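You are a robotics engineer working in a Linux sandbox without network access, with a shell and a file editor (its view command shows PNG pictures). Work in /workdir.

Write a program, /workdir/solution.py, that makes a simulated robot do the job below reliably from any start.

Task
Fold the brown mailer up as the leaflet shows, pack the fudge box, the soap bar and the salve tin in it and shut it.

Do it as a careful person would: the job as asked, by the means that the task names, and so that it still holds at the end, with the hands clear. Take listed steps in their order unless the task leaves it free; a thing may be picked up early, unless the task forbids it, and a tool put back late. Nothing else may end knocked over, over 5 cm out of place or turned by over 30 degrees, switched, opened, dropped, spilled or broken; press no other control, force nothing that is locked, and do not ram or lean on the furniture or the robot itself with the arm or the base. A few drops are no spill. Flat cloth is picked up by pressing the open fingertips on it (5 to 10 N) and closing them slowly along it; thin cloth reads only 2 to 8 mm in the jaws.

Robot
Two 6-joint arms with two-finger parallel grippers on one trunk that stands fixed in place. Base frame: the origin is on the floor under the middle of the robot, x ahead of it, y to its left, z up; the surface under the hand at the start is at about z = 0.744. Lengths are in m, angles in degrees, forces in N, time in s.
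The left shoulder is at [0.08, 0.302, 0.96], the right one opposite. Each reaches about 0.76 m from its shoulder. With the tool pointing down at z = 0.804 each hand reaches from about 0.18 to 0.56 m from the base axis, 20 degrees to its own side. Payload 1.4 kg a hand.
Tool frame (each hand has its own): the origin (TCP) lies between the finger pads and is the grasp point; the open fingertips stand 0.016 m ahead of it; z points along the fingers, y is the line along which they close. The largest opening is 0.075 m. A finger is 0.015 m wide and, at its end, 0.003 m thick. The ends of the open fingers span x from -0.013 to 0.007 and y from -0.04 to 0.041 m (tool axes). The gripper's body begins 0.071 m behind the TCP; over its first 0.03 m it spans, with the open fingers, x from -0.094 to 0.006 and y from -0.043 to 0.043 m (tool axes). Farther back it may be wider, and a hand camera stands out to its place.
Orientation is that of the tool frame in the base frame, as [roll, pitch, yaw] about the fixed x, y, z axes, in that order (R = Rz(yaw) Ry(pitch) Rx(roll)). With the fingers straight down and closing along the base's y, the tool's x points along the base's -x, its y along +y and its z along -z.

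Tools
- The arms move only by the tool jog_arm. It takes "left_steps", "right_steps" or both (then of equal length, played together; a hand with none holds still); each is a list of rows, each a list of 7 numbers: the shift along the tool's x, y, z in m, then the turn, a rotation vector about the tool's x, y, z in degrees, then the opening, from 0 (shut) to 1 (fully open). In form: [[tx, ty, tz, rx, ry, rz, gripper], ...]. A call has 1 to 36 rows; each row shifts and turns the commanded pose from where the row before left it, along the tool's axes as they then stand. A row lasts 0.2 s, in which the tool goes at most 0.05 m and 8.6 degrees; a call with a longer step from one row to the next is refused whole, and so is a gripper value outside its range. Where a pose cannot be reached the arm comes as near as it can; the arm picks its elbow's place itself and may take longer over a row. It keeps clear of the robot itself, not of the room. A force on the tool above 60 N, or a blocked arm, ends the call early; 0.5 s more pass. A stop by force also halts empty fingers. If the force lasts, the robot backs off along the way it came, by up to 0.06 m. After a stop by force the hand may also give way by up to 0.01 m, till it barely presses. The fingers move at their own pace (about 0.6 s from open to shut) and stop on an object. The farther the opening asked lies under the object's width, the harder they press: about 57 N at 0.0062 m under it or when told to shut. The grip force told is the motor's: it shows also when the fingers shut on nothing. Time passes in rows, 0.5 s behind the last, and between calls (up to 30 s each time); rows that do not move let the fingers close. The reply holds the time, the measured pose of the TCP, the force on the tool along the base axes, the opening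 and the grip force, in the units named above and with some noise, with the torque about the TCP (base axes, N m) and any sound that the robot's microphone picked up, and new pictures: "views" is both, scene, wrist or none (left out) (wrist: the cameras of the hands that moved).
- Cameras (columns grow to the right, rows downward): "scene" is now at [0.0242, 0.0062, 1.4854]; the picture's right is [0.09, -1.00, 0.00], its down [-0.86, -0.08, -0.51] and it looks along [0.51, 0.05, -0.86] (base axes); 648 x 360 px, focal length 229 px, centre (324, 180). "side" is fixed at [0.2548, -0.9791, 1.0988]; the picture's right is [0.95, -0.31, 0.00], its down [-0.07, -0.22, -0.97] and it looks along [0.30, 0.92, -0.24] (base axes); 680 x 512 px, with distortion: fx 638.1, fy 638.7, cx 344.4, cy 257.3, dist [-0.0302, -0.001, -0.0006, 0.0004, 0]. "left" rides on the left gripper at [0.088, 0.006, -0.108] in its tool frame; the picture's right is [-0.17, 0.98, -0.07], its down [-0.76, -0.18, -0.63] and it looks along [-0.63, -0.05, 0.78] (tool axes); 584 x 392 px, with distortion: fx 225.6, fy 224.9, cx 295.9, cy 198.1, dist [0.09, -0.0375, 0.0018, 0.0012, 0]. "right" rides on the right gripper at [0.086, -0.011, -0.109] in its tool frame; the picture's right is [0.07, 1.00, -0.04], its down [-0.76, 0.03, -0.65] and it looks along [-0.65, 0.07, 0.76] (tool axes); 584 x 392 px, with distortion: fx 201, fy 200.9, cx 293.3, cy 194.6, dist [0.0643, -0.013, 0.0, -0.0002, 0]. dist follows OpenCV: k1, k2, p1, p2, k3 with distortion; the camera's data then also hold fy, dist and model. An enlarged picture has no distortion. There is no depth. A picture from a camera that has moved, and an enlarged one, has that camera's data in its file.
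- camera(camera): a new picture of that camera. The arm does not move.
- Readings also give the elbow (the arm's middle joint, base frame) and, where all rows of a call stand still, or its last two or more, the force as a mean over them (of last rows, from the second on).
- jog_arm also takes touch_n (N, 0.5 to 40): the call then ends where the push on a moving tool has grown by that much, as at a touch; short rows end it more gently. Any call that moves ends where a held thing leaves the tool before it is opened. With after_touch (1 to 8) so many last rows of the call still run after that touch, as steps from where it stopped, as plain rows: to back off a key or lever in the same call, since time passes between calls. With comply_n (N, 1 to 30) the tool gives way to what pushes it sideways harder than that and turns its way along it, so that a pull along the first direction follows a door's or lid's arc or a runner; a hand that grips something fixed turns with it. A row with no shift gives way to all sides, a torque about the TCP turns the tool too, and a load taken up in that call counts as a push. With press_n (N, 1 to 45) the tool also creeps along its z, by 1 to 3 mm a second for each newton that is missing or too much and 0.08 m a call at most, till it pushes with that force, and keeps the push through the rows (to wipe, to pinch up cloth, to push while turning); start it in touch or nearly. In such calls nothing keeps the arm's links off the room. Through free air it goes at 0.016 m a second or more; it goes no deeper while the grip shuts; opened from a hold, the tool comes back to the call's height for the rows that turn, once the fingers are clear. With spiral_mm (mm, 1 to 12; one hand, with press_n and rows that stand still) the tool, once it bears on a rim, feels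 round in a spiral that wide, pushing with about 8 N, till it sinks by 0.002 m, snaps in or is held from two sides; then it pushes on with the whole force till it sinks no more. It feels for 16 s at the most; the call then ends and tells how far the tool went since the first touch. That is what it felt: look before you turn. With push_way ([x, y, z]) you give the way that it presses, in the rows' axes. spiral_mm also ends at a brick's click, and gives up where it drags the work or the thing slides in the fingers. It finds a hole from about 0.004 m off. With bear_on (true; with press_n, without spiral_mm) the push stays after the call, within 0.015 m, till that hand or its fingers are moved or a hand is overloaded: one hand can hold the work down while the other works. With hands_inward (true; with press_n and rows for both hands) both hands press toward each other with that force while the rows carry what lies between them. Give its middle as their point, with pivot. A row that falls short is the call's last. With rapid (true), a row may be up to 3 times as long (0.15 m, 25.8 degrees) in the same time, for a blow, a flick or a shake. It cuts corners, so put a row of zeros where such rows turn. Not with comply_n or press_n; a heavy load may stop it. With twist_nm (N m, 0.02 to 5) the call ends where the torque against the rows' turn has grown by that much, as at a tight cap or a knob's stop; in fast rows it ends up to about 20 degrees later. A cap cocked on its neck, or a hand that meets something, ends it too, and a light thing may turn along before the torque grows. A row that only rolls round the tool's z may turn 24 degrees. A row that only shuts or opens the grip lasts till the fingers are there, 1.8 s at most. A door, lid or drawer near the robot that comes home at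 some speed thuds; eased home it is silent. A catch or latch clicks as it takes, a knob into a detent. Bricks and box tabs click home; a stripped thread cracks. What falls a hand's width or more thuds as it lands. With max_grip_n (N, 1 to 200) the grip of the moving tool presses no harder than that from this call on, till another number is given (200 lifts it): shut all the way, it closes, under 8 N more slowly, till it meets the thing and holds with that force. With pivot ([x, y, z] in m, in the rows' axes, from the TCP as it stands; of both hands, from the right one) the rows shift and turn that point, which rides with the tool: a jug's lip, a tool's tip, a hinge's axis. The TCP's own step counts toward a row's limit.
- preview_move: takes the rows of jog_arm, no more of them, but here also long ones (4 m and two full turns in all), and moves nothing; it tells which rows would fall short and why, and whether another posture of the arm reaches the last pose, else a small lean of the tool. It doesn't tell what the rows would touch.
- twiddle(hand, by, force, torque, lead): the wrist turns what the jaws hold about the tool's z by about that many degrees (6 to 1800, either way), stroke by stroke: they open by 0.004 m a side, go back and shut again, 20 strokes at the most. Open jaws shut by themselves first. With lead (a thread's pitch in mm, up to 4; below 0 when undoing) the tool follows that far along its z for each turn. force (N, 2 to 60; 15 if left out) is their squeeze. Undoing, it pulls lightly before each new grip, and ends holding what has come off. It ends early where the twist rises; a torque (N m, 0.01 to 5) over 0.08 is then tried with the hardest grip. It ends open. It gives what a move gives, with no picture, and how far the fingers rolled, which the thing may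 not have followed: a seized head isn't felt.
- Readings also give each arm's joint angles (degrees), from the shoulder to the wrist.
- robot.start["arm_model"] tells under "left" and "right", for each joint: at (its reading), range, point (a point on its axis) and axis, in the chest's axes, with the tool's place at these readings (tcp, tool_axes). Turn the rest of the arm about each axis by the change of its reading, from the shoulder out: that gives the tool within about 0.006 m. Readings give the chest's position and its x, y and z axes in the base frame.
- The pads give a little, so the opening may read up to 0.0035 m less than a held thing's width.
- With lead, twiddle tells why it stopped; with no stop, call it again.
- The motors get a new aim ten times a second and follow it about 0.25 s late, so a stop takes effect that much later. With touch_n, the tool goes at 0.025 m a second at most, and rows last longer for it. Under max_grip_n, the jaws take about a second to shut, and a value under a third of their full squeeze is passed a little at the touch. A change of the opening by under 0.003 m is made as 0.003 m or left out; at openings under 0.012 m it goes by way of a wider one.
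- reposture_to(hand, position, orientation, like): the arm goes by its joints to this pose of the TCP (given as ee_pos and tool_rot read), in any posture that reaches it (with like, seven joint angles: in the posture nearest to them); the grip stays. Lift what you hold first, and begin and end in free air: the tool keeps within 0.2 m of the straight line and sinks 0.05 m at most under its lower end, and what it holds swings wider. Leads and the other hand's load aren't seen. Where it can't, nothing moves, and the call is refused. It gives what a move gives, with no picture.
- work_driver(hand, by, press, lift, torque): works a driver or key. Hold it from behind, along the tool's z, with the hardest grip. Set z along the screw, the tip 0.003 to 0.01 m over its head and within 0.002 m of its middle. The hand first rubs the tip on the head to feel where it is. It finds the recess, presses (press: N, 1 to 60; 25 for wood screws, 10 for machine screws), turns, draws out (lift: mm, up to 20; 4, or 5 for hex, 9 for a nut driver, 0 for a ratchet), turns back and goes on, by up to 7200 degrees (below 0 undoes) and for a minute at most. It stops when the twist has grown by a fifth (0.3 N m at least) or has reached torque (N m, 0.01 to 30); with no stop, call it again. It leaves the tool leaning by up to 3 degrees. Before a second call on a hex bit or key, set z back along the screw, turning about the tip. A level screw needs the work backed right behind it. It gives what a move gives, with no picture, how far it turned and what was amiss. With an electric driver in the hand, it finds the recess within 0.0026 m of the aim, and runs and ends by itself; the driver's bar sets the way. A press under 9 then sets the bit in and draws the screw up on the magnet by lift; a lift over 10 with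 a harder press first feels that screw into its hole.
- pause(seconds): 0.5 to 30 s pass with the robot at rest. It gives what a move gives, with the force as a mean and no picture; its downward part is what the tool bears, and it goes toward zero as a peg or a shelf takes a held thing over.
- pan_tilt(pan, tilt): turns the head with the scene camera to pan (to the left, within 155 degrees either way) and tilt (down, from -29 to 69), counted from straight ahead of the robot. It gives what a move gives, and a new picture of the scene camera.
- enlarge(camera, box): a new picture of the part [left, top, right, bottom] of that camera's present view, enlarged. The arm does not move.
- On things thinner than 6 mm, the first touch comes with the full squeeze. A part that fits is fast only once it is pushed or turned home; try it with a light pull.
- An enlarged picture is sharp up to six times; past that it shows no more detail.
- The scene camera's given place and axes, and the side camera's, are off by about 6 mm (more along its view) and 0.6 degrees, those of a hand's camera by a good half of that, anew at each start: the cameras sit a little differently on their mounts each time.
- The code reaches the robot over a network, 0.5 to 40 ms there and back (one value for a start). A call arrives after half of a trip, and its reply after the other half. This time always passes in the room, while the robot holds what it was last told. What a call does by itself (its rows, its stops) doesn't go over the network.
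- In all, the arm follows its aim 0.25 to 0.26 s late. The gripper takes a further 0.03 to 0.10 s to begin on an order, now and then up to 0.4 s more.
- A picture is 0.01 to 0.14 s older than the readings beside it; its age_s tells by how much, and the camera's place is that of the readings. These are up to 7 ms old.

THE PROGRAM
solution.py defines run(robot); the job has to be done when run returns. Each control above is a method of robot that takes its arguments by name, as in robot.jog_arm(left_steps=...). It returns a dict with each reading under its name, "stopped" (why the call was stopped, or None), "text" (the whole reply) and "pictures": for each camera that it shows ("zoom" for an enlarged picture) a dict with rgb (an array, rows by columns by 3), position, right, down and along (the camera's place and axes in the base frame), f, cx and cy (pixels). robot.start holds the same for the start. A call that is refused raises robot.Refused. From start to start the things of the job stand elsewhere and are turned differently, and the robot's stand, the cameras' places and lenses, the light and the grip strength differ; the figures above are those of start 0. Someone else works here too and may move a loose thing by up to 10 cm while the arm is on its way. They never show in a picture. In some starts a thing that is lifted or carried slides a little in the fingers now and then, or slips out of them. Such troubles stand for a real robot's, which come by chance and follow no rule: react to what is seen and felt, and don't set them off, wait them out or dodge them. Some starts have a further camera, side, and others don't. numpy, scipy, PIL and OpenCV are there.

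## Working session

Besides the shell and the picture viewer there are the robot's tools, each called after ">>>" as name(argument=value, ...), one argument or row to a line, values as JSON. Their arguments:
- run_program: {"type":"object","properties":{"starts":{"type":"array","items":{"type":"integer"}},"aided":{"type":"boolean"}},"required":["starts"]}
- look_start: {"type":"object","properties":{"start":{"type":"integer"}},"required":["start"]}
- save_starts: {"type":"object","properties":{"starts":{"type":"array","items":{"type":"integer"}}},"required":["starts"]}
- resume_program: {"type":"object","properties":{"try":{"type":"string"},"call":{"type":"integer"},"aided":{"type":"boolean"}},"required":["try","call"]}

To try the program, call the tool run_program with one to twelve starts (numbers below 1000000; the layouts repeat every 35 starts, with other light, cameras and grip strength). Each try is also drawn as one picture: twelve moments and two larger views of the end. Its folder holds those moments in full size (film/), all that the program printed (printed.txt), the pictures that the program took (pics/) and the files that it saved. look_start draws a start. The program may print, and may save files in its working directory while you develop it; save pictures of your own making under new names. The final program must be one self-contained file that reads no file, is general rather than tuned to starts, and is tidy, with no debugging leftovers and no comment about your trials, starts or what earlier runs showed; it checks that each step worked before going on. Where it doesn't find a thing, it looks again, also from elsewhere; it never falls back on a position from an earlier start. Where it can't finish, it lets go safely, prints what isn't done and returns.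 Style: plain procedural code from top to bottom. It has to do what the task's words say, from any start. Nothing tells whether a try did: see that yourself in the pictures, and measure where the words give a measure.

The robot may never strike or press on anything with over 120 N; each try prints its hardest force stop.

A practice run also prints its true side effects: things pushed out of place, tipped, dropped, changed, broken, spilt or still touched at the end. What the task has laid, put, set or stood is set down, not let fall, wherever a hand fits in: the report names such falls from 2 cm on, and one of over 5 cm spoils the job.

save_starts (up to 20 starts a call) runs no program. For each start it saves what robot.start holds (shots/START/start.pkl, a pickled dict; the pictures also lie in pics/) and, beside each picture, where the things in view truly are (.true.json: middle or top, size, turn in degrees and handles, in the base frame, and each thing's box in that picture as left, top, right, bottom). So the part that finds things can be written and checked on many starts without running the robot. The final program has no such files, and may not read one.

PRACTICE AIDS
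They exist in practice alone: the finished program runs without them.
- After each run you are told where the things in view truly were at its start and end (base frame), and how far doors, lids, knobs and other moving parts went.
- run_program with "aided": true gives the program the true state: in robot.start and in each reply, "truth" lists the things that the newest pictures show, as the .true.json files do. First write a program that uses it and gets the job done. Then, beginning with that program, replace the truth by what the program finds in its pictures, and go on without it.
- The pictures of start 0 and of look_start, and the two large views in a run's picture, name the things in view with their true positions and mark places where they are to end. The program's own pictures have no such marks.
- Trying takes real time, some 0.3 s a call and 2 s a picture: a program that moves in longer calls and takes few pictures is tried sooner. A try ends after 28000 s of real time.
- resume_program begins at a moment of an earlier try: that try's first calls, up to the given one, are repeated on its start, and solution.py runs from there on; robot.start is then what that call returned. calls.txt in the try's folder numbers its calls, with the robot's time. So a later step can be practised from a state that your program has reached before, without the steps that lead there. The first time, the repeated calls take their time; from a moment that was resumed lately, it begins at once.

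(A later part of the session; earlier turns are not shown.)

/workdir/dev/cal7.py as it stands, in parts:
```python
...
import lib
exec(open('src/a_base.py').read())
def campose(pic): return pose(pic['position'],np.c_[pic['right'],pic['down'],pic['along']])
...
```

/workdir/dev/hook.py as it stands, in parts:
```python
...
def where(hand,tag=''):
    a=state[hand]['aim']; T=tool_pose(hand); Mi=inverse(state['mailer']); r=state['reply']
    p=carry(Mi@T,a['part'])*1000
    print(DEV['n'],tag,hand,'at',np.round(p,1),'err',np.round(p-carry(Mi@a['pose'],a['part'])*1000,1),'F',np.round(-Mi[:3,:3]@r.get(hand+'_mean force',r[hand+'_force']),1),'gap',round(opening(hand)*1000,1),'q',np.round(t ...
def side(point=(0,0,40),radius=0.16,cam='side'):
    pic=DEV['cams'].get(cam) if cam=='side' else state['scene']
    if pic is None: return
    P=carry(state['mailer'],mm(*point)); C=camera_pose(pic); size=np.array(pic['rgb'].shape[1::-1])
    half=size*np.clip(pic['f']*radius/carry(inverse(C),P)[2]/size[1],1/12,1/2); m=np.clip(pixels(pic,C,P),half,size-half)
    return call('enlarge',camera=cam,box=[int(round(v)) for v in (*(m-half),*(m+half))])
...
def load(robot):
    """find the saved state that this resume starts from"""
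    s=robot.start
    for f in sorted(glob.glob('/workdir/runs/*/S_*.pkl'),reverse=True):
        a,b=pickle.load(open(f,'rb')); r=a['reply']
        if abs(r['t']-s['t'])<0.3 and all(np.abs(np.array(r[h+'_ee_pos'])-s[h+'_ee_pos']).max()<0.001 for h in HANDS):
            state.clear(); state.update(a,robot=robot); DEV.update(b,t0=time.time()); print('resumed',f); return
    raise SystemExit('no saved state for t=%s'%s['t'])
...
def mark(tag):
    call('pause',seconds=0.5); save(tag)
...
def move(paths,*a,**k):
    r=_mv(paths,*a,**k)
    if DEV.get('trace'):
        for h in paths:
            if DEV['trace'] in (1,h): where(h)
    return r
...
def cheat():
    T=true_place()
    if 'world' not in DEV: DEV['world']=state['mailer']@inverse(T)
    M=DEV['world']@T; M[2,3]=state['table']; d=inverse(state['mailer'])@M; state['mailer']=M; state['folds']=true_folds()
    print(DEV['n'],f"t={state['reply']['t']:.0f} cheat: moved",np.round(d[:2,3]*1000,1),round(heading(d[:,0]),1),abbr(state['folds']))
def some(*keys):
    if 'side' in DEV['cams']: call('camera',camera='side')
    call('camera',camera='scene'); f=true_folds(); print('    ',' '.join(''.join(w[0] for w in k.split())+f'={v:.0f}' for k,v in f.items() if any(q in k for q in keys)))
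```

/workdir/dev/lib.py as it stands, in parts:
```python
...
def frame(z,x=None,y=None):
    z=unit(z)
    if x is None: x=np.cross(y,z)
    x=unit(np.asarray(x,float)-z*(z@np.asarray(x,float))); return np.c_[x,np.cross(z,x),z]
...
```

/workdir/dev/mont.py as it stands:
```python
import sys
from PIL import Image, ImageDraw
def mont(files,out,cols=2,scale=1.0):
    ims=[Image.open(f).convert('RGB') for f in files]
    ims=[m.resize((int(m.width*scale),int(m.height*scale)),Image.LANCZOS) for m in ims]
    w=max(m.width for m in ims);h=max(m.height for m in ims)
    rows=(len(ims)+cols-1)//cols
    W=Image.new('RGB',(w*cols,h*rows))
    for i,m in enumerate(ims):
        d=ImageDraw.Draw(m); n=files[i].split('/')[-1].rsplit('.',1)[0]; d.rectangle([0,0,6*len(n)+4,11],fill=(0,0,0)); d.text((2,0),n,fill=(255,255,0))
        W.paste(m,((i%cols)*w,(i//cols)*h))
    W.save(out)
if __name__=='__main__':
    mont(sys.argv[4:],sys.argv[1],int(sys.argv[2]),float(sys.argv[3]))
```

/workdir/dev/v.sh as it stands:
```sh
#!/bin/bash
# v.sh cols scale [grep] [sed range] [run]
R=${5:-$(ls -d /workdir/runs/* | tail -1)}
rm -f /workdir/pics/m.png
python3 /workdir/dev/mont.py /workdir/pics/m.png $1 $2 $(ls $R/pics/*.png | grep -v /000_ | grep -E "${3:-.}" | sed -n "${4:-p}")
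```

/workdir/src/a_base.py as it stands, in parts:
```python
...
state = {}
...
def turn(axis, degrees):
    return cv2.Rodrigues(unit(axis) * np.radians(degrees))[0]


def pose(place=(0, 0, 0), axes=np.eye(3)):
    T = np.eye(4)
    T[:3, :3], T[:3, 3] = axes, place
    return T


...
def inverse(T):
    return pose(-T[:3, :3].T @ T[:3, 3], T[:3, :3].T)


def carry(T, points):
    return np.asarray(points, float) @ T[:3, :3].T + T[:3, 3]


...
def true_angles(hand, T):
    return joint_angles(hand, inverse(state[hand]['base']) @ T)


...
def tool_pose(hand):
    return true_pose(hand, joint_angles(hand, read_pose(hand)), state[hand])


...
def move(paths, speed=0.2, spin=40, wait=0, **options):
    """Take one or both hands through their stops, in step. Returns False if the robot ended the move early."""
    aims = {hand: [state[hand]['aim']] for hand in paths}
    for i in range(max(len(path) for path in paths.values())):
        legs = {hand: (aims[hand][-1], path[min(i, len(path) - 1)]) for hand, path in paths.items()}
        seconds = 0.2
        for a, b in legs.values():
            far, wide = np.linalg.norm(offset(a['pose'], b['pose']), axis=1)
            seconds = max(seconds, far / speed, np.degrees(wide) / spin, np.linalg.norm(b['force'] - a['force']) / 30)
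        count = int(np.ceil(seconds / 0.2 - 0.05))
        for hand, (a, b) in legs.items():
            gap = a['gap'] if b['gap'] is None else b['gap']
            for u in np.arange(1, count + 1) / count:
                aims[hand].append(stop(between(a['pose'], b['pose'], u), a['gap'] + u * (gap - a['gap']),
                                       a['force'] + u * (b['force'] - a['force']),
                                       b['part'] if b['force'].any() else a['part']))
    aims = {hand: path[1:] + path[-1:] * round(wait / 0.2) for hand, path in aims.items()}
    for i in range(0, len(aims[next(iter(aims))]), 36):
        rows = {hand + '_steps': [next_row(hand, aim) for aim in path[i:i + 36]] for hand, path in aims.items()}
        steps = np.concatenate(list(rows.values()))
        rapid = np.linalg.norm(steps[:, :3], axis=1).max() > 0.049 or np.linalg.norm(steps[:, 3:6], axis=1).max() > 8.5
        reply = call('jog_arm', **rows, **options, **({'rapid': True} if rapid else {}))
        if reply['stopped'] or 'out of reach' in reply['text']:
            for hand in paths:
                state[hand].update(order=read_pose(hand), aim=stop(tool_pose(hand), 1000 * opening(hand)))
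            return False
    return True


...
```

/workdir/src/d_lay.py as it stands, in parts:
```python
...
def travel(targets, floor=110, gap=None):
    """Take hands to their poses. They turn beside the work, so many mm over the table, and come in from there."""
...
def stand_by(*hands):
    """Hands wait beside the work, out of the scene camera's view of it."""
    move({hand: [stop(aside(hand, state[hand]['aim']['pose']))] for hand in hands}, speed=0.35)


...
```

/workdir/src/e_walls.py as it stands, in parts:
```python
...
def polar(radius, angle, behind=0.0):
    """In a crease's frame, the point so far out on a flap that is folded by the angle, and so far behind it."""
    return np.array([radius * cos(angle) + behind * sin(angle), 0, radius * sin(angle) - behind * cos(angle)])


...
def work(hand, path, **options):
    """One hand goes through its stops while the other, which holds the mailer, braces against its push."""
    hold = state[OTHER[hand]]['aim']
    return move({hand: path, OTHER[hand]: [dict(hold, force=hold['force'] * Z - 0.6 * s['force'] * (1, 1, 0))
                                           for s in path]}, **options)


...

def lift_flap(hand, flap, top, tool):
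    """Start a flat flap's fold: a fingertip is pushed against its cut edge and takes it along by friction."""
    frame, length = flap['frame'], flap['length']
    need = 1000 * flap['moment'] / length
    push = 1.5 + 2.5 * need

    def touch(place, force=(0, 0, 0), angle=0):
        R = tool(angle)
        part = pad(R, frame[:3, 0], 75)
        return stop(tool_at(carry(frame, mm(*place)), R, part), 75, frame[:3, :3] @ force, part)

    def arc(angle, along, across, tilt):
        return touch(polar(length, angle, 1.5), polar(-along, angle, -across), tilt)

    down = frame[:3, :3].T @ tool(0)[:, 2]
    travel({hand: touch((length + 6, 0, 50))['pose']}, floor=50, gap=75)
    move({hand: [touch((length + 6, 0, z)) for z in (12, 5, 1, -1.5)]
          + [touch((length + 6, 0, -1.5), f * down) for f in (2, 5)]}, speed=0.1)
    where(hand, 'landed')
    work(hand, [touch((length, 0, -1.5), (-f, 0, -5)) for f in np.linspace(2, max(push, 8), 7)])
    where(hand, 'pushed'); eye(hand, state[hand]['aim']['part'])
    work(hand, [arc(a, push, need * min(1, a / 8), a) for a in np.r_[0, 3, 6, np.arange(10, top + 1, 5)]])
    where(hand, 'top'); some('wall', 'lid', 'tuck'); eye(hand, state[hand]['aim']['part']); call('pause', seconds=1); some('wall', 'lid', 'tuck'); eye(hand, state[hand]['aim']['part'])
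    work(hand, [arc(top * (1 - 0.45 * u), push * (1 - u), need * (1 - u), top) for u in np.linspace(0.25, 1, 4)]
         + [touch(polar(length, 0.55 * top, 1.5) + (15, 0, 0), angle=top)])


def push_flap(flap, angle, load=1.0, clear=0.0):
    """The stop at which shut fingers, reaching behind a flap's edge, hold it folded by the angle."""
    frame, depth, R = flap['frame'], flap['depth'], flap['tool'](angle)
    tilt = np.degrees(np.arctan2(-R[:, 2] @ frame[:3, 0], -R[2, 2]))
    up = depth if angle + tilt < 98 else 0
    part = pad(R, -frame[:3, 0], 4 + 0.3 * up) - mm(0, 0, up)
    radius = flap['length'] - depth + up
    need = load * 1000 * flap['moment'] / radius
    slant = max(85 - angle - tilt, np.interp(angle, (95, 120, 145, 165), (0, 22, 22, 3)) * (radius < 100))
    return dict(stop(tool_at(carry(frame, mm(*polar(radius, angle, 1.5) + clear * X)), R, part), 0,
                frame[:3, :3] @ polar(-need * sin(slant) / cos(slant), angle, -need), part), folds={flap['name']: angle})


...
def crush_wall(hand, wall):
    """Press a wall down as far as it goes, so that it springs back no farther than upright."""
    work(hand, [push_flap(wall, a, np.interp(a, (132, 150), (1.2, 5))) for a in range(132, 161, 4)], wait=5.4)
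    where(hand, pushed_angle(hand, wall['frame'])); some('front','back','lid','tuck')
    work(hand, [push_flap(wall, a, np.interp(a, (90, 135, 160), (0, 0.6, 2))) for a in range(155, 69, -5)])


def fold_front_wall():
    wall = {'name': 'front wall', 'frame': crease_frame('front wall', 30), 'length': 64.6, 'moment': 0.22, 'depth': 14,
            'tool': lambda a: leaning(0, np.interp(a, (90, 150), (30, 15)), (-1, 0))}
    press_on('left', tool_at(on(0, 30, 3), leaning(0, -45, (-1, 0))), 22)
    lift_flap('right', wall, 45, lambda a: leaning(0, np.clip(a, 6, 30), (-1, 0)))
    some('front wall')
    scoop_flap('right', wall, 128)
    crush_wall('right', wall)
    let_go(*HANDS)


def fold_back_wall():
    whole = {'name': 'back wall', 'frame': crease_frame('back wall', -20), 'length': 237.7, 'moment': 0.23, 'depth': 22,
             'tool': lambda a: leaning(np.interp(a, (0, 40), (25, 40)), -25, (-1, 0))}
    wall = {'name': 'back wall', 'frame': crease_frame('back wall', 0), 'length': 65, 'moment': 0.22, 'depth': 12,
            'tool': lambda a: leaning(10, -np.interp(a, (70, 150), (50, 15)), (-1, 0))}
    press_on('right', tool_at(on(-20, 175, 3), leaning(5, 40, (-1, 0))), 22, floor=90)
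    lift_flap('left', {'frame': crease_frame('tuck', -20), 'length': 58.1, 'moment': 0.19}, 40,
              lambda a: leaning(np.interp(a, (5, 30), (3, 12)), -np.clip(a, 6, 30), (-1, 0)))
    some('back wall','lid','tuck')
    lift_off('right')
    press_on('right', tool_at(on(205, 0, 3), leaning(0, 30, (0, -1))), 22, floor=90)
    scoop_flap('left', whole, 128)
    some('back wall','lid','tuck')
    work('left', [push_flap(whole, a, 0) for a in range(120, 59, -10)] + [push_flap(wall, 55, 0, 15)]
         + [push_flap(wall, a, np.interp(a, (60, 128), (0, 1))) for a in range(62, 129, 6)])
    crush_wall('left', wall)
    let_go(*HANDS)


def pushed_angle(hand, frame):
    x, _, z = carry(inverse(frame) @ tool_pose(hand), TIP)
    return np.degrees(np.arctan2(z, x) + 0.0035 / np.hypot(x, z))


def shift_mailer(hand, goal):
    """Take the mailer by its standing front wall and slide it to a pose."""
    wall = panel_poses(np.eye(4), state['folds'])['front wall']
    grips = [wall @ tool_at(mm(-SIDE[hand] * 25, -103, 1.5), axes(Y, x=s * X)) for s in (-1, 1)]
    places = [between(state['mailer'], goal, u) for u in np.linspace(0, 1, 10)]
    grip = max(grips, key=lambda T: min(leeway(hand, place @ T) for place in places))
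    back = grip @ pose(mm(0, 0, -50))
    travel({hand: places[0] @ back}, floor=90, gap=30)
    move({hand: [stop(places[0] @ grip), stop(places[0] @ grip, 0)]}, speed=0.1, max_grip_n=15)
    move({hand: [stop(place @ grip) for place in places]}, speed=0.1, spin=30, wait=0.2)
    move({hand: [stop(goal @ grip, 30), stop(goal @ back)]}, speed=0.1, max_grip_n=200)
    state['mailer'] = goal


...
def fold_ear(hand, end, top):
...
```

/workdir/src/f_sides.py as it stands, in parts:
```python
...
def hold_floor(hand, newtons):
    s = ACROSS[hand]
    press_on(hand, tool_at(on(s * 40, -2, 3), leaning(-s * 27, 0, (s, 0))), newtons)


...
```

>>> resume_program(
  try="051_start8",
  call=89,
  aided=true,
)

```text
start 8: the program ran to its end; ended at 158 s after 19 calls; force stops 0; side effects: farm box lid is still touched; picture: runs/055_start8/film.png
truly, at the start (base frame, m): brown mailer middle [0.368, 0.042, 0.74], turned 1.0 degrees; fudge box middle [0.269, 0.498, 0.75], turned 164.0 degrees; brown mailer inside top [0.368, 0.046, 0.742], turned 1.0 degrees; soap bar middle [0.511, 0.309, 0.749], turned 45.0 degrees; salve tin middle [0.492, -0.259, 0.748], turned 139.0 degrees; brown mailer left front ear middle [0.248, -0.05, 0.74], turned to -0.0 degrees (shut 90.0, open 0.0); brown mailer left outer wall middle [0.237, 0.04, 0.74], turned to -0.0 degrees (shut 90.0, open 0.0); brown mailer front wall middle [0.369, -0.049, 0.74], turned to 0.0 degrees (shut 90.0, open 0.0); brown mailer left wall top middle [0.201, 0.039, 0.74], turned to -0.0 degrees (shut 90.0, open 0.0); brown mailer left inner wall middle [0.166, 0.038, 0.74], turned to -0.0 degrees (shut 90.0, open 0.0); brown mailer left back ear middle [0.245, 0.13, 0.74],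 turned to 0.0 degrees (shut 90.0, open 0.0); brown mailer lid middle [0.364, 0.223, 0.74], turned to -0.0 degrees (shut 90.0, open 0.0); brown mailer back wall middle [0.366, 0.134, 0.74], turned to -0.0 degrees (shut 90.0, open 0.0); brown mailer left lid wing middle [0.253, 0.222, 0.74], turned to 0.0 degrees (shut 90.0, open 0.0); brown mailer tuck flap middle [0.363, 0.31, 0.74], turned to -0.0 degrees (shut 90.0, open 0.0); brown mailer right front ear middle [0.491, -0.046, 0.74], turned to -0.0 degrees (shut 90.0, open 0.0)
truly, at the end (base frame, m): brown mailer middle [0.38, -0.033, 0.74], turned -32.0 degrees; fudge box middle [0.269, 0.498, 0.75], turned 164.0 degrees; brown mailer inside top [0.382, -0.03, 0.742], turned -32.0 degrees; soap bar middle [0.525, 0.309, 0.749], turned 51.0 degrees; brown mailer lid middle [0.474, 0.121, 0.74], turned to 0.0 degrees (shut 90.0, open 0.0); brown mailer tuck flap middle [0.52, 0.195, 0.74], turned to 0.0 degrees (shut 90.0, open 0.0); brown mailer back wall middle [0.428, 0.045, 0.74], turned to -0.0 degrees (shut 90.0, open 0.0); brown mailer left lid wing middle [0.38, 0.18, 0.74], turned to 0.1 degrees (shut 90.0, open 0.0); brown mailer left back ear middle [0.323, 0.107, 0.74], turned to 0.1 degrees (shut 90.0, open 0.0); brown mailer right lid wing middle [0.569, 0.063, 0.74], turned to 0.1 degrees (shut 90.0, open 0.0); brown mailer right back ear middle [0.53, -0.02, 0.74], turned to 0.0 degrees (shut 90.0, open 0.0); brown mailer left outer wall middle [0.268, 0.035, 0.74], turned to 0.0 degrees (shut 90.0, open 0.0); brown mailer left wall top middle [0.237, 0.054, 0.74], turned to 0.0 degrees (shut 90.0, open 0.0); brown mailer front wall middle [0.35, -0.082, 0.773], turned to 93.8 degrees (shut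 90.0, open 0.0); brown mailer right outer wall middle [0.491, -0.102, 0.74], turned to 0.0 degrees (shut 90.0, open 0.0); brown mailer left inner wall middle [0.207, 0.072, 0.74], turned to 0.0 degrees (shut 90.0, open 0.0)
truly, parts that move: brown mailer left front ear turns from 90 (shut) to 0 (open) degrees: -0 at the start, -43 to -0 on the way, -43 at the end; brown mailer left outer wall turns from 90 (shut) to 0 (open) degrees: -0 at the start, -0 to -0 on the way, 0 at the end; brown mailer front wall turns from 90 (shut) to 0 (open) degrees: 0 at the start, 0 to 93.9 on the way, 93.8 at the end; brown mailer left wall top turns from 90 (shut) to 0 (open) degrees: -0 at the start, -0 to -0 on the way, 0 at the end; brown mailer left inner wall turns from 90 (shut) to 0 (open) degrees: -0 at the start, -0 to -0 on the way, 0 at the end; brown mailer left back ear turns from 90 (shut) to 0 (open) degrees: 0 at the start, 0 to 0.1 on the way, 0.1 at the end; brown mailer lid turns from 90 (shut) to 0 (open) degrees: -0 at the start, -0 to -0 on the way, 0 at the end; brown mailer back wall turns from 90 (shut) to 0 (open) degrees: -0 at the start, -0 to -0 on the way, -0 at the end
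resumed /workdir/runs/051_start8/S_front.pkl
90 t=142 cheat: moved [0. 0.] 0.0 lfe=-43 fw=94 rfe=-43
92  right at [-26.  167.   -7.7] err [ -6.   -8.  -10.7] F [  0.3   0.3 -22.2] gap 0.0 q [44. 55. 93. -5. 84. 79.]
94 landed left at [-17.8 296.8   0.4] err [ 2.2 -5.9  0.4] F [ 0.6  0.  -6. ] gap 75.0 q [ 12.  61.  64.  54.  83. -19.]
95 pushed left at [-18.8 270.5   1.9] err [  1.2 -26.2   1.9] F [-3.  -5.5 -6.4] gap 75.0 q [ 14.  61.  65.  55.  79. -18.]
98 top left at [-39.4 217.2  33.8] err [-19.4 -66.9  -3.9] F [-1.9 -1.1  0.3] gap 75.0 q [  7.  62.  62.  70.  49. -23.]
     low=0 fw=94 lwt=0 liw=0 l=0 bw=-0 t=0 row=0 rwt=-0 riw=0
     low=0 fw=94 lwt=0 liw=0 l=0 bw=-0 t=0 row=0 rwt=-0 riw=0
     l=0 bw=-0 t=0
```

```bash
cd /workdir && dev/v.sh 3 0.7 zoom
```

```text
(no output)
```

View /workdir/pics/m.png

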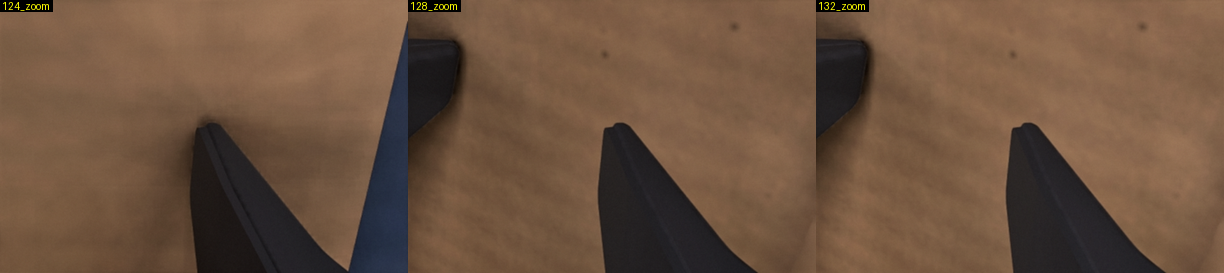

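```bash
cd /workdir && python3 - <<'E'
p='src/e_walls.py'; s=open(p).read()
old=s[s.index("    down = frame[:3, :3].T"):s.index("    where(hand, 'landed')")]
new='''    travel({hand: touch((length + 6, 0, 50))['pose']}, floor=50, gap=75)
    move({hand: [touch((length + 6, 0, z)) for z in (12, 5, 1, -3, -7)]}, speed=0.1)
'''
s=s.replace(old,new); open(p,'w').write(s)
E
```

```text
(no output)
```

>>> resume_program(
  try="051_start8",
  call=89,
  aided=true,
)

```text
start 8: the program ran to its end; ended at 158 s after 19 calls; force stops 0; side effects: farm box lid is still touched; picture: runs/056_start8/film.png
truly, at the start (base frame, m): brown mailer middle [0.368, 0.042, 0.74], turned 1.0 degrees; fudge box middle [0.269, 0.498, 0.75], turned 164.0 degrees; brown mailer inside top [0.368, 0.046, 0.742], turned 1.0 degrees; soap bar middle [0.511, 0.309, 0.749], turned 45.0 degrees; salve tin middle [0.492, -0.259, 0.748], turned 139.0 degrees; brown mailer left front ear middle [0.248, -0.05, 0.74], turned to -0.0 degrees (shut 90.0, open 0.0); brown mailer left outer wall middle [0.237, 0.04, 0.74], turned to -0.0 degrees (shut 90.0, open 0.0); brown mailer front wall middle [0.369, -0.049, 0.74], turned to 0.0 degrees (shut 90.0, open 0.0); brown mailer left wall top middle [0.201, 0.039, 0.74], turned to -0.0 degrees (shut 90.0, open 0.0); brown mailer left inner wall middle [0.166, 0.038, 0.74], turned to -0.0 degrees (shut 90.0, open 0.0); brown mailer left back ear middle [0.245, 0.13, 0.74], turned to 0.0 degrees (shut 90.0, open 0.0); brown mailer lid middle [0.364, 0.223, 0.74], turned to -0.0 degrees (shut 90.0, open 0.0); brown mailer back wall middle [0.366, 0.134, 0.74], turned to -0.0 degrees (shut 90.0, open 0.0); brown mailer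 left lid wing middle [0.253, 0.222, 0.74], turned to 0.0 degrees (shut 90.0, open 0.0); brown mailer tuck flap middle [0.363, 0.31, 0.74], turned to -0.0 degrees (shut 90.0, open 0.0); brown mailer right front ear middle [0.491, -0.046, 0.74], turned to -0.0 degrees (shut 90.0, open 0.0)
truly, at the end (base frame, m): brown mailer middle [0.38, -0.033, 0.74], turned -32.0 degrees; fudge box middle [0.269, 0.498, 0.75], turned 164.0 degrees; brown mailer inside top [0.382, -0.03, 0.742], turned -32.0 degrees; soap bar middle [0.525, 0.309, 0.749], turned 51.0 degrees; brown mailer lid middle [0.474, 0.121, 0.74], turned to 0.0 degrees (shut 90.0, open 0.0); brown mailer tuck flap middle [0.52, 0.195, 0.74], turned to 0.0 degrees (shut 90.0, open 0.0); brown mailer back wall middle [0.428, 0.045, 0.74], turned to -0.0 degrees (shut 90.0, open 0.0); brown mailer left lid wing middle [0.38, 0.18, 0.74], turned to 0.1 degrees (shut 90.0, open 0.0); brown mailer left back ear middle [0.323, 0.107, 0.74], turned to 0.1 degrees (shut 90.0, open 0.0); brown mailer right lid wing middle [0.569, 0.063, 0.74], turned to 0.1 degrees (shut 90.0, open 0.0); brown mailer right back ear middle [0.53, -0.02, 0.74], turned to 0.0 degrees (shut 90.0, open 0.0); brown mailer left outer wall middle [0.268, 0.035, 0.74], turned to 0.0 degrees (shut 90.0, open 0.0); brown mailer left wall top middle [0.237, 0.054, 0.74], turned to 0.0 degrees (shut 90.0, open 0.0); brown mailer front wall middle [0.35, -0.082, 0.773], turned to 93.8 degrees (shut 90.0, open 0.0); brown mailer right outer wall middle [0.491, -0.102, 0.74], turned to 0.0 degrees (shut 90.0, open 0.0); brown mailer left inner wall middle [0.207, 0.072, 0.74], turned to 0.0 degrees (shut 90.0, open 0.0)
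truly, parts that move: brown mailer left front ear turns from 90 (shut) to 0 (open) degrees: -0 at the start, -43 to -0 on the way, -43 at the end; brown mailer left outer wall turns from 90 (shut) to 0 (open) degrees: -0 at the start, -0 to -0 on the way, 0 at the end; brown mailer front wall turns from 90 (shut) to 0 (open) degrees: 0 at the start, 0 to 93.9 on the way, 93.8 at the end; brown mailer left wall top turns from 90 (shut) to 0 (open) degrees: -0 at the start, -0 to -0 on the way, 0 at the end; brown mailer left inner wall turns from 90 (shut) to 0 (open) degrees: -0 at the start, -0 to -0 on the way, 0 at the end; brown mailer left back ear turns from 90 (shut) to 0 (open) degrees: 0 at the start, 0 to 0.1 on the way, 0.1 at the end; brown mailer lid turns from 90 (shut) to 0 (open) degrees: -0 at the start, -0 to -0 on the way, 0 at the end; brown mailer back wall turns from 90 (shut) to 0 (open) degrees: -0 at the start, -0 to -0 on the way, -0 at the end
resumed /workdir/runs/051_start8/S_front.pkl
90 t=142 cheat: moved [0. 0.] 0.0 lfe=-43 fw=94 rfe=-43
92  right at [-26.  167.   -7.7] err [ -6.   -8.  -10.7] F [  0.3   0.3 -22.2] gap 0.0 q [44. 55. 93. -5. 84. 79.]
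94 landed left at [-18.  261.1   5.3] err [ 2.  -4.3  6.9] F [ 0.5  0.8 -3.2] gap 75.0 q [ 12.  61.  64.  54.  83. -20.]
95 pushed left at [-19.6 265.4   1.5] err [  0.4 -31.3   1.5] F [ 4.2 -3.6 -7.7] gap 75.0 q [ 14.  61.  66.  56.  79. -18.]
98 top left at [-39.4 217.5  35.6] err [-19.4 -66.5  -2.1] F [-2.8 -1.6  0.3] gap 75.0 q [  7.  62.  62.  70.  50. -23.]
     low=0 fw=94 lwt=0 liw=0 l=0 bw=-0 t=0 row=0 rwt=-0 riw=0
     low=0 fw=94 lwt=0 liw=0 l=0 bw=-0 t=0 row=0 rwt=-0 riw=0
     l=0 bw=-0 t=0
```

```bash
cd /workdir && dev/v.sh 3 0.7 zoom
```

```text
(no output)
```

View /workdir/pics/m.png

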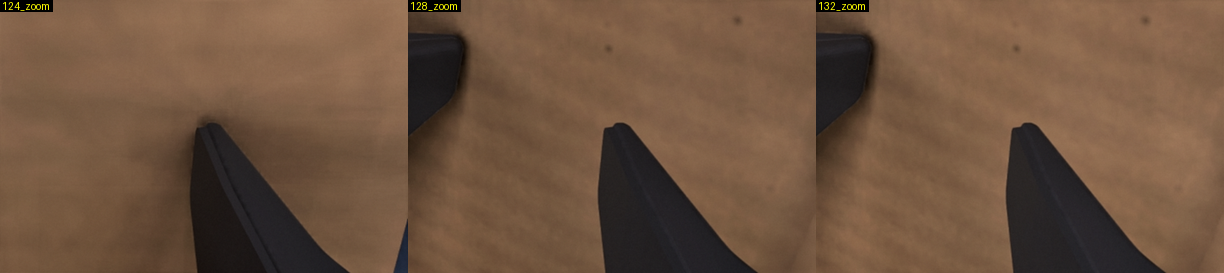

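```bash
cd /workdir && python3 - <<'E'
p='src/e_walls.py'; s=open(p).read()
old=s[s.index("    travel({hand: touch((length + 6"):s.index("    where(hand, 'pushed')")]
new='''    travel({hand: touch((length + 9, 0, 50))['pose']}, floor=50, gap=75)
    move({hand: [touch((length + 9, 0, z)) for z in (12, 5, 1, -3, -6)]}, speed=0.1)
    where(hand, 'landed')
    work(hand, [touch((length + 9 - 3 * f, 0, -1.5), (-f, 0, -4)) for f in (1, 2)]
         + [touch((length, 0, -1.5), (-f, 0, -5)) for f in np.linspace(3, push, 7)])
'''
s=s.replace(old,new); open(p,'w').write(s)
p='src/a_base.py'; s=open(p).read()
s=s.replace('''    aims = {hand: [state[hand]['aim']] for hand in paths}
''','''    aims = {hand: [state[hand]['aim']] for hand in paths}
    for hand, (aim,) in aims.items():
        if not aim['force'].any():
            state[hand]['lead'] += 2 * (true_angles(hand, aim['pose']) - true_angles(hand, tool_pose(hand)))
''').replace("b['part'] if b['force'].any() else a['part']","a['part'] if a['force'].any() and not b['force'].any() else b['part']"); open(p,'w').write(s)
E
```

```text
(no output)
```

>>> resume_program(
  try="051_start8",
  call=89,
  aided=true,
)

```text
start 8: the program ran to its end; ended at 159 s after 19 calls; force stops 0; side effects: farm box lid is still touched; picture: runs/057_start8/film.png
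truly, at the start (base frame, m): brown mailer middle [0.368, 0.042, 0.74], turned 1.0 degrees; fudge box middle [0.269, 0.498, 0.75], turned 164.0 degrees; brown mailer inside top [0.368, 0.046, 0.742], turned 1.0 degrees; soap bar middle [0.511, 0.309, 0.749], turned 45.0 degrees; salve tin middle [0.492, -0.259, 0.748], turned 139.0 degrees; brown mailer left front ear middle [0.248, -0.05, 0.74], turned to -0.0 degrees (shut 90.0, open 0.0); brown mailer left outer wall middle [0.237, 0.04, 0.74], turned to -0.0 degrees (shut 90.0, open 0.0); brown mailer front wall middle [0.369, -0.049, 0.74], turned to 0.0 degrees (shut 90.0, open 0.0); brown mailer left wall top middle [0.201, 0.039, 0.74], turned to -0.0 degrees (shut 90.0, open 0.0); brown mailer left inner wall middle [0.166, 0.038, 0.74], turned to -0.0 degrees (shut 90.0, open 0.0); brown mailer left back ear middle [0.245, 0.13, 0.74], turned to 0.0 degrees (shut 90.0, open 0.0); brown mailer lid middle [0.364, 0.223, 0.74], turned to -0.0 degrees (shut 90.0, open 0.0); brown mailer back wall middle [0.366, 0.134, 0.74], turned to -0.0 degrees (shut 90.0, open 0.0); brown mailer left lid wing middle [0.253, 0.222, 0.74], turned to 0.0 degrees (shut 90.0, open 0.0); brown mailer tuck flap middle [0.363, 0.31, 0.74], turned to -0.0 degrees (shut 90.0, open 0.0); brown mailer right front ear middle [0.491, -0.046, 0.74], turned to -0.0 degrees (shut 90.0, open 0.0)
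truly, at the end (base frame, m): brown mailer middle [0.38, -0.033, 0.74], turned -32.0 degrees; fudge box middle [0.269, 0.498, 0.75], turned 164.0 degrees; brown mailer inside top [0.382, -0.03, 0.742], turned -32.0 degrees; soap bar middle [0.525, 0.309, 0.749], turned 51.0 degrees; brown mailer lid middle [0.475, 0.121, 0.74], turned to 0.0 degrees (shut 90.0, open 0.0); brown mailer tuck flap middle [0.52, 0.194, 0.744], turned to 6.8 degrees (shut 90.0, open 0.0); brown mailer back wall middle [0.428, 0.045, 0.74], turned to -0.0 degrees (shut 90.0, open 0.0); brown mailer left lid wing middle [0.38, 0.18, 0.74], turned to 0.1 degrees (shut 90.0, open 0.0); brown mailer left back ear middle [0.323, 0.107, 0.74], turned to 0.1 degrees (shut 90.0, open 0.0); brown mailer right lid wing middle [0.57, 0.063, 0.74], turned to 0.1 degrees (shut 90.0, open 0.0); brown mailer right back ear middle [0.53, -0.02, 0.74], turned to 0.0 degrees (shut 90.0, open 0.0); brown mailer left outer wall middle [0.268, 0.035, 0.74], turned to 0.0 degrees (shut 90.0, open 0.0); brown mailer left wall top middle [0.237, 0.054, 0.74], turned to 0.0 degrees (shut 90.0, open 0.0); brown mailer front wall middle [0.35, -0.082, 0.773], turned to 93.8 degrees (shut 90.0, open 0.0); brown mailer right outer wall middle [0.491, -0.102, 0.74], turned to 0.0 degrees (shut 90.0, open 0.0); brown mailer left inner wall middle [0.207, 0.072, 0.74], turned to 0.0 degrees (shut 90.0, open 0.0)
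truly, parts that move: brown mailer left front ear turns from 90 (shut) to 0 (open) degrees: -0 at the start, -43 to -0 on the way, -43 at the end; brown mailer left outer wall turns from 90 (shut) to 0 (open) degrees: -0 at the start, -0 to -0 on the way, 0 at the end; brown mailer front wall turns from 90 (shut) to 0 (open) degrees: 0 at the start, 0 to 93.9 on the way, 93.8 at the end; brown mailer left wall top turns from 90 (shut) to 0 (open) degrees: -0 at the start, -0 to -0 on the way, 0 at the end; brown mailer left inner wall turns from 90 (shut) to 0 (open) degrees: -0 at the start, -0 to -0 on the way, 0 at the end; brown mailer left back ear turns from 90 (shut) to 0 (open) degrees: 0 at the start, 0 to 0.1 on the way, 0.1 at the end; brown mailer lid turns from 90 (shut) to 0 (open) degrees: -0 at the start, -0 to -0 on the way, 0 at the end; brown mailer back wall turns from 90 (shut) to 0 (open) degrees: -0 at the start, -0 to -0 on the way, -0 at the end
resumed /workdir/runs/051_start8/S_front.pkl
90 t=142 cheat: moved [0. 0.] 0.0 lfe=-43 fw=94 rfe=-43
92  right at [-27.3 167.   -7.6] err [ -7.3  -8.  -10.6] F [ -0.7  -0.9 -24.3] gap 0.0 q [44. 55. 93. -5. 84. 79.]
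94 landed left at [-19.8 305.3  -1.1] err [ 0.2 -0.4  3.4] F [ 0.5 -0.  -3.6] gap 75.0 q [ 11.  62.  64.  55.  83. -20.]
95 pushed left at [-19.6 291.1  -1.2] err [ 0.4 -5.6 -1.2] F [ -1.1 -11.2  -4.4] gap 75.0 q [ 12.  61.  66.  54.  82. -19.]
98 top left at [-19.7 287.3  24.2] err [  0.3   3.2 -13.5] F [ -1.5 -11.6   0.2] gap 75.0 q [  4.  61.  61.  62.  59. -26.]
     low=0 fw=94 lwt=0 liw=0 l=0 bw=-0 t=22 row=0 rwt=-0 riw=0
     low=0 fw=94 lwt=0 liw=0 l=0 bw=-0 t=22 row=0 rwt=-0 riw=0
     l=0 bw=-0 t=7
```

```bash
cd /workdir && dev/v.sh 3 0.7 zoom
```

```text
(no output)
```

View /workdir/pics/m.png

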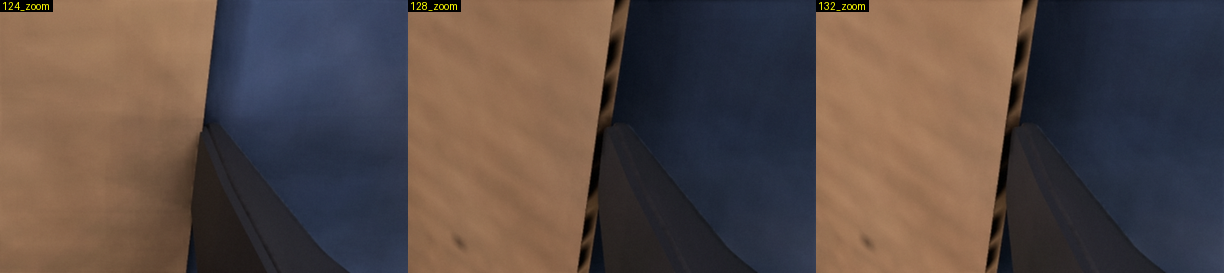

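```bash
cd /workdir && python3 - <<'E'
p='src/e_walls.py'; s=open(p).read()
old=s[s.index("    where(hand, 'landed')"):s.index("def push_flap")]
new='''    work(hand, [touch((length + 9 - 3 * f, 0, -1.5), (-f, 0, -4)) for f in (1, 2)]
         + [touch((length, 0, -1.5), (-f, 0, -5)) for f in np.linspace(3, push, 7)]
         + [arc(a, push, need * a / 9, a) for a in (0, 3, 6)])
    aim = reached = 6
    while reached < top - 5 and aim < top + 35:
        steps = np.arange(top - reached, 0, -5)[::-1]
        work(hand, [arc(aim + a, push, need, reached + a) for a in steps], wait=0.8)
        aim, reached = aim + steps[-1], pushed_angle(hand, frame)
        where(hand, f'{aim:.0f} {reached:.0f}')
    work(hand, [arc(aim - u * (aim - top + 16), push * (1 - u), need * (1 - u), top) for u in (0.25, 0.5, 0.75, 1)]
         + [touch(polar(length, top - 16, 1.5) + (15, 0, 0), angle=top)])


'''
s=s.replace(old,new).replace("push = 1.5 + 2.5 * need","push = 2.5 + 2 * need")
old=s[s.index("def pushed_angle"):s.index("def shift_mailer")]
s=s.replace(old,'')
s=s.replace("def lift_flap(",'''def pushed_angle(hand, frame):
    """The angle of a flap that the hand is pushing."""
    x, _, z = carry(inverse(frame) @ tool_pose(hand), state[hand]['aim']['part'])
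    return np.degrees(np.arctan2(z, x))


def lift_flap(''')
s=s.replace("'length': 58.1, 'moment': 0.19}","'length': 58.1, 'moment': 0.23}").replace("'length': 64.6, 'moment': 0.22","'length': 64.6, 'moment': 0.25").replace("(1.2, 5))","(1.1, 4.4))").replace("'length': 65, 'moment': 0.22","'length': 65, 'moment': 0.25").replace("lift_flap('right', wall, 45","lift_flap('right', wall, 40")
open(p,'w').write(s)
E
cat > solution.py <<'E'
exec(open('/workdir/dev/hook.py').read())
def run(robot):
    load(robot); cheat()
    fold_back_wall(); cheat(); side((0,0,60),0.2); mark('back')
    if state['folds']['back wall']<60: return
    shift_mailer('right',pose((0.40,0,state['table']),turn(Z,-90))); stand_by('right'); cheat(); mark('B')
    for h in ('left',):
        hold_floor(OTHER[h],10)
        for e in ('back','front'):
            fold_ear(h,e,140); some(h,'t wall','k wall'); side((0,0,60),0.2)
        stand_by(h); cheat(); side((0,0,60),0.2,'scene'); mark('ears')
E
```

```text
(no output)
```

>>> resume_program(
  try="051_start8",
  call=89,
  aided=true,
)

```text
start 8: the program ran to its end; ended at 249 s after 60 calls; force stops 0; side effects: farm box is still touched; picture: runs/058_start8/film.png
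truly, at the start (base frame, m): brown mailer middle [0.368, 0.042, 0.74], turned 1.0 degrees; fudge box middle [0.269, 0.498, 0.75], turned 164.0 degrees; brown mailer inside top [0.368, 0.046, 0.742], turned 1.0 degrees; soap bar middle [0.511, 0.309, 0.749], turned 45.0 degrees; salve tin middle [0.492, -0.259, 0.748], turned 139.0 degrees; brown mailer left front ear middle [0.248, -0.05, 0.74], turned to -0.0 degrees (shut 90.0, open 0.0); brown mailer left outer wall middle [0.237, 0.04, 0.74], turned to -0.0 degrees (shut 90.0, open 0.0); brown mailer front wall middle [0.369, -0.049, 0.74], turned to 0.0 degrees (shut 90.0, open 0.0); brown mailer left wall top middle [0.201, 0.039, 0.74], turned to -0.0 degrees (shut 90.0, open 0.0); brown mailer left inner wall middle [0.166, 0.038, 0.74], turned to -0.0 degrees (shut 90.0, open 0.0); brown mailer left back ear middle [0.245, 0.13, 0.74], turned to 0.0 degrees (shut 90.0, open 0.0); brown mailer lid middle [0.364, 0.223, 0.74], turned to -0.0 degrees (shut 90.0, open 0.0); brown mailer back wall middle [0.366, 0.134, 0.74], turned to -0.0 degrees (shut 90.0, open 0.0); brown mailer left lid wing middle [0.253, 0.222, 0.74], turned to 0.0 degrees (shut 90.0, open 0.0); brown mailer tuck flap middle [0.363, 0.31, 0.74], turned to -0.0 degrees (shut 90.0, open 0.0); brown mailer right front ear middle [0.491, -0.046, 0.74], turned to -0.0 degrees (shut 90.0, open 0.0)
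truly, at the end (base frame, m): brown mailer middle [0.39, 0.021, 0.74], turned -74.0 degrees; fudge box middle [0.269, 0.498, 0.75], turned 164.0 degrees; brown mailer inside top [0.394, 0.022, 0.742], turned -74.0 degrees; soap bar middle [0.525, 0.309, 0.749], turned 51.0 degrees; salve tin middle [0.486, -0.271, 0.748], turned 142.0 degrees; brown mailer right outer wall middle [0.427, -0.105, 0.741], turned to 0.7 degrees (shut 90.0, open 0.0); brown mailer right front ear middle [0.349, -0.111, 0.772], turned to -42.9 degrees (shut 90.0, open 0.0); brown mailer right wall top middle [0.437, -0.139, 0.741], turned to -0.2 degrees (shut 90.0, open 0.0); brown mailer right back ear middle [0.498, -0.069, 0.77], turned to -36.9 degrees (shut 90.0, open 0.0); brown mailer right inner wall middle [0.447, -0.173, 0.742], turned to 0.2 degrees (shut 90.0, open 0.0); brown mailer front wall middle [0.334, 0.004, 0.773], turned to 89.8 degrees (shut 90.0, open 0.0); brown mailer back wall middle [0.45, 0.038, 0.773], turned to 84.3 degrees (shut 90.0, open 0.0); brown mailer left inner wall middle [0.333, 0.215, 0.741], turned to 0.0 degrees (shut 90.0, open 0.0); brown mailer right lid wing middle [0.492, -0.065, 0.863], turned to 0.1 degrees (shut 90.0, open 0.0); brown mailer left wall top middle [0.343, 0.181, 0.74], turned to 0.0 degrees (shut 90.0, open 0.0); brown mailer left lid wing middle [0.43, 0.148, 0.862], turned to -1.4 degrees (shut 90.0, open 0.0)
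truly, parts that move: brown mailer left front ear turns from 90 (shut) to 0 (open) degrees: -0 at the start, -43 to -0 on the way, -42.7 at the end; brown mailer left outer wall turns from 90 (shut) to 0 (open) degrees: -0 at the start, -0.1 to 0.1 on the way, 0.1 at the end; brown mailer front wall turns from 90 (shut) to 0 (open) degrees: 0 at the start, 0 to 93.9 on the way, 89.8 at the end; brown mailer left wall top turns from 90 (shut) to 0 (open) degrees: -0 at the start, -0 to -0 on the way, 0 at the end; brown mailer left inner wall turns from 90 (shut) to 0 (open) degrees: -0 at the start, -0 to -0 on the way, 0 at the end; brown mailer left back ear turns from 90 (shut) to 0 (open) degrees: 0 at the start, -71.2 to 0.1 on the way, -3.4 at the end; brown mailer lid turns from 90 (shut) to 0 (open) degrees: -0 at the start, -20.6 to 33.5 on the way, -2.9 at the end; brown mailer back wall turns from 90 (shut) to 0 (open) degrees: -0 at the start, -0 to 160.2 on the way, 84.3 at the end
resumed /workdir/runs/051_start8/S_front.pkl
90 t=142 cheat: moved [0. 0.] 0.0 lfe=-43 fw=94 rfe=-43
96 40 28 left at [-19.5 285.9  26.5] err [  0.5   1.9 -11.2] F [ -1.6 -12.5  -0.4] gap 75.0 q [  4.  61.  60.  63.  59. -26.]
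97 52 34 left at [-19.5 283.2  32.1] err [  0.5   7.8 -14.4] F [ -2.1 -12.8  -1.4] gap 75.0 q [  4.  59.  62.  62.  60. -26.]
98 58 37 left at [-19.9 282.   34. ] err [  0.1  11.2 -15.8] F [ -2.4 -11.8  -2. ] gap 75.0 q [  5.  58.  64.  60.  60. -25.]
     l=0 bw=-0 t=14
     l=34 bw=-0 t=21
110 162.5270397500637 left at [-2.2 10.3 16.8] err [-2.2  0.6 -4.2] F [ -0.5  -4.7 -22. ] gap 0.0 q [39. 51. 83. 36. 77. 10.]
     lfe=-43 fw=92 lbe=-71 l=-21 bw=160 t=21 rfe=-43 rbe=-71
116 t=198 cheat: moved [-0.3  0.4] 0.2 lfe=-43 fw=90 lbe=-37 l=-1 bw=93 t=15 rfe=-43 rbe=-37
SAVED back at call 118 t=199 real=69
124 t=212 cheat: moved [ 1.2 -0.9] 0.1 lfe=-43 fw=90 lbe=-37 bw=90 t=15 rfe=-43 rbe=-37
SAVED B at call 125 t=213 real=86
127 NOTE ['the right forearm leant on something, up to 11 N'] None
128 NOTE ['the right forearm leant on something, up to 7 N'] None
129 NOTE ['the right forearm leant on something, up to 7 N'] None
     fw=90 lwt=0 lbe=-3 bw=96 rwt=-0
     lfe=-43 low=0 fw=90 lwt=0 liw=0 lbe=-3 bw=84 lw=-1 rwt=-0
138 NOTE ['the left forearm leant on something, up to 17 N'] None
139 NOTE ['the left forearm leant on something, up to 18 N'] None
     lfe=-43 fw=90 lwt=0 bw=86 rwt=-0
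142 NOTE ['the left forearm leant on something, up to 18 N'] None
     lfe=-43 low=0 fw=90 lwt=0 liw=0 lbe=-3 bw=86 lw=-1 rwt=-0
147 t=248 cheat: moved [-32.8  -6.9] 16.4 lfe=-43 fw=90 lbe=-3 l=-3 bw=84 lw=-1 t=15 rfe=-43 rbe=-37
SAVED ears at call 149 t=249 real=139
```

```bash
cd /workdir && dev/v.sh 2 0.8 zoom
```

```text
(no output)
```

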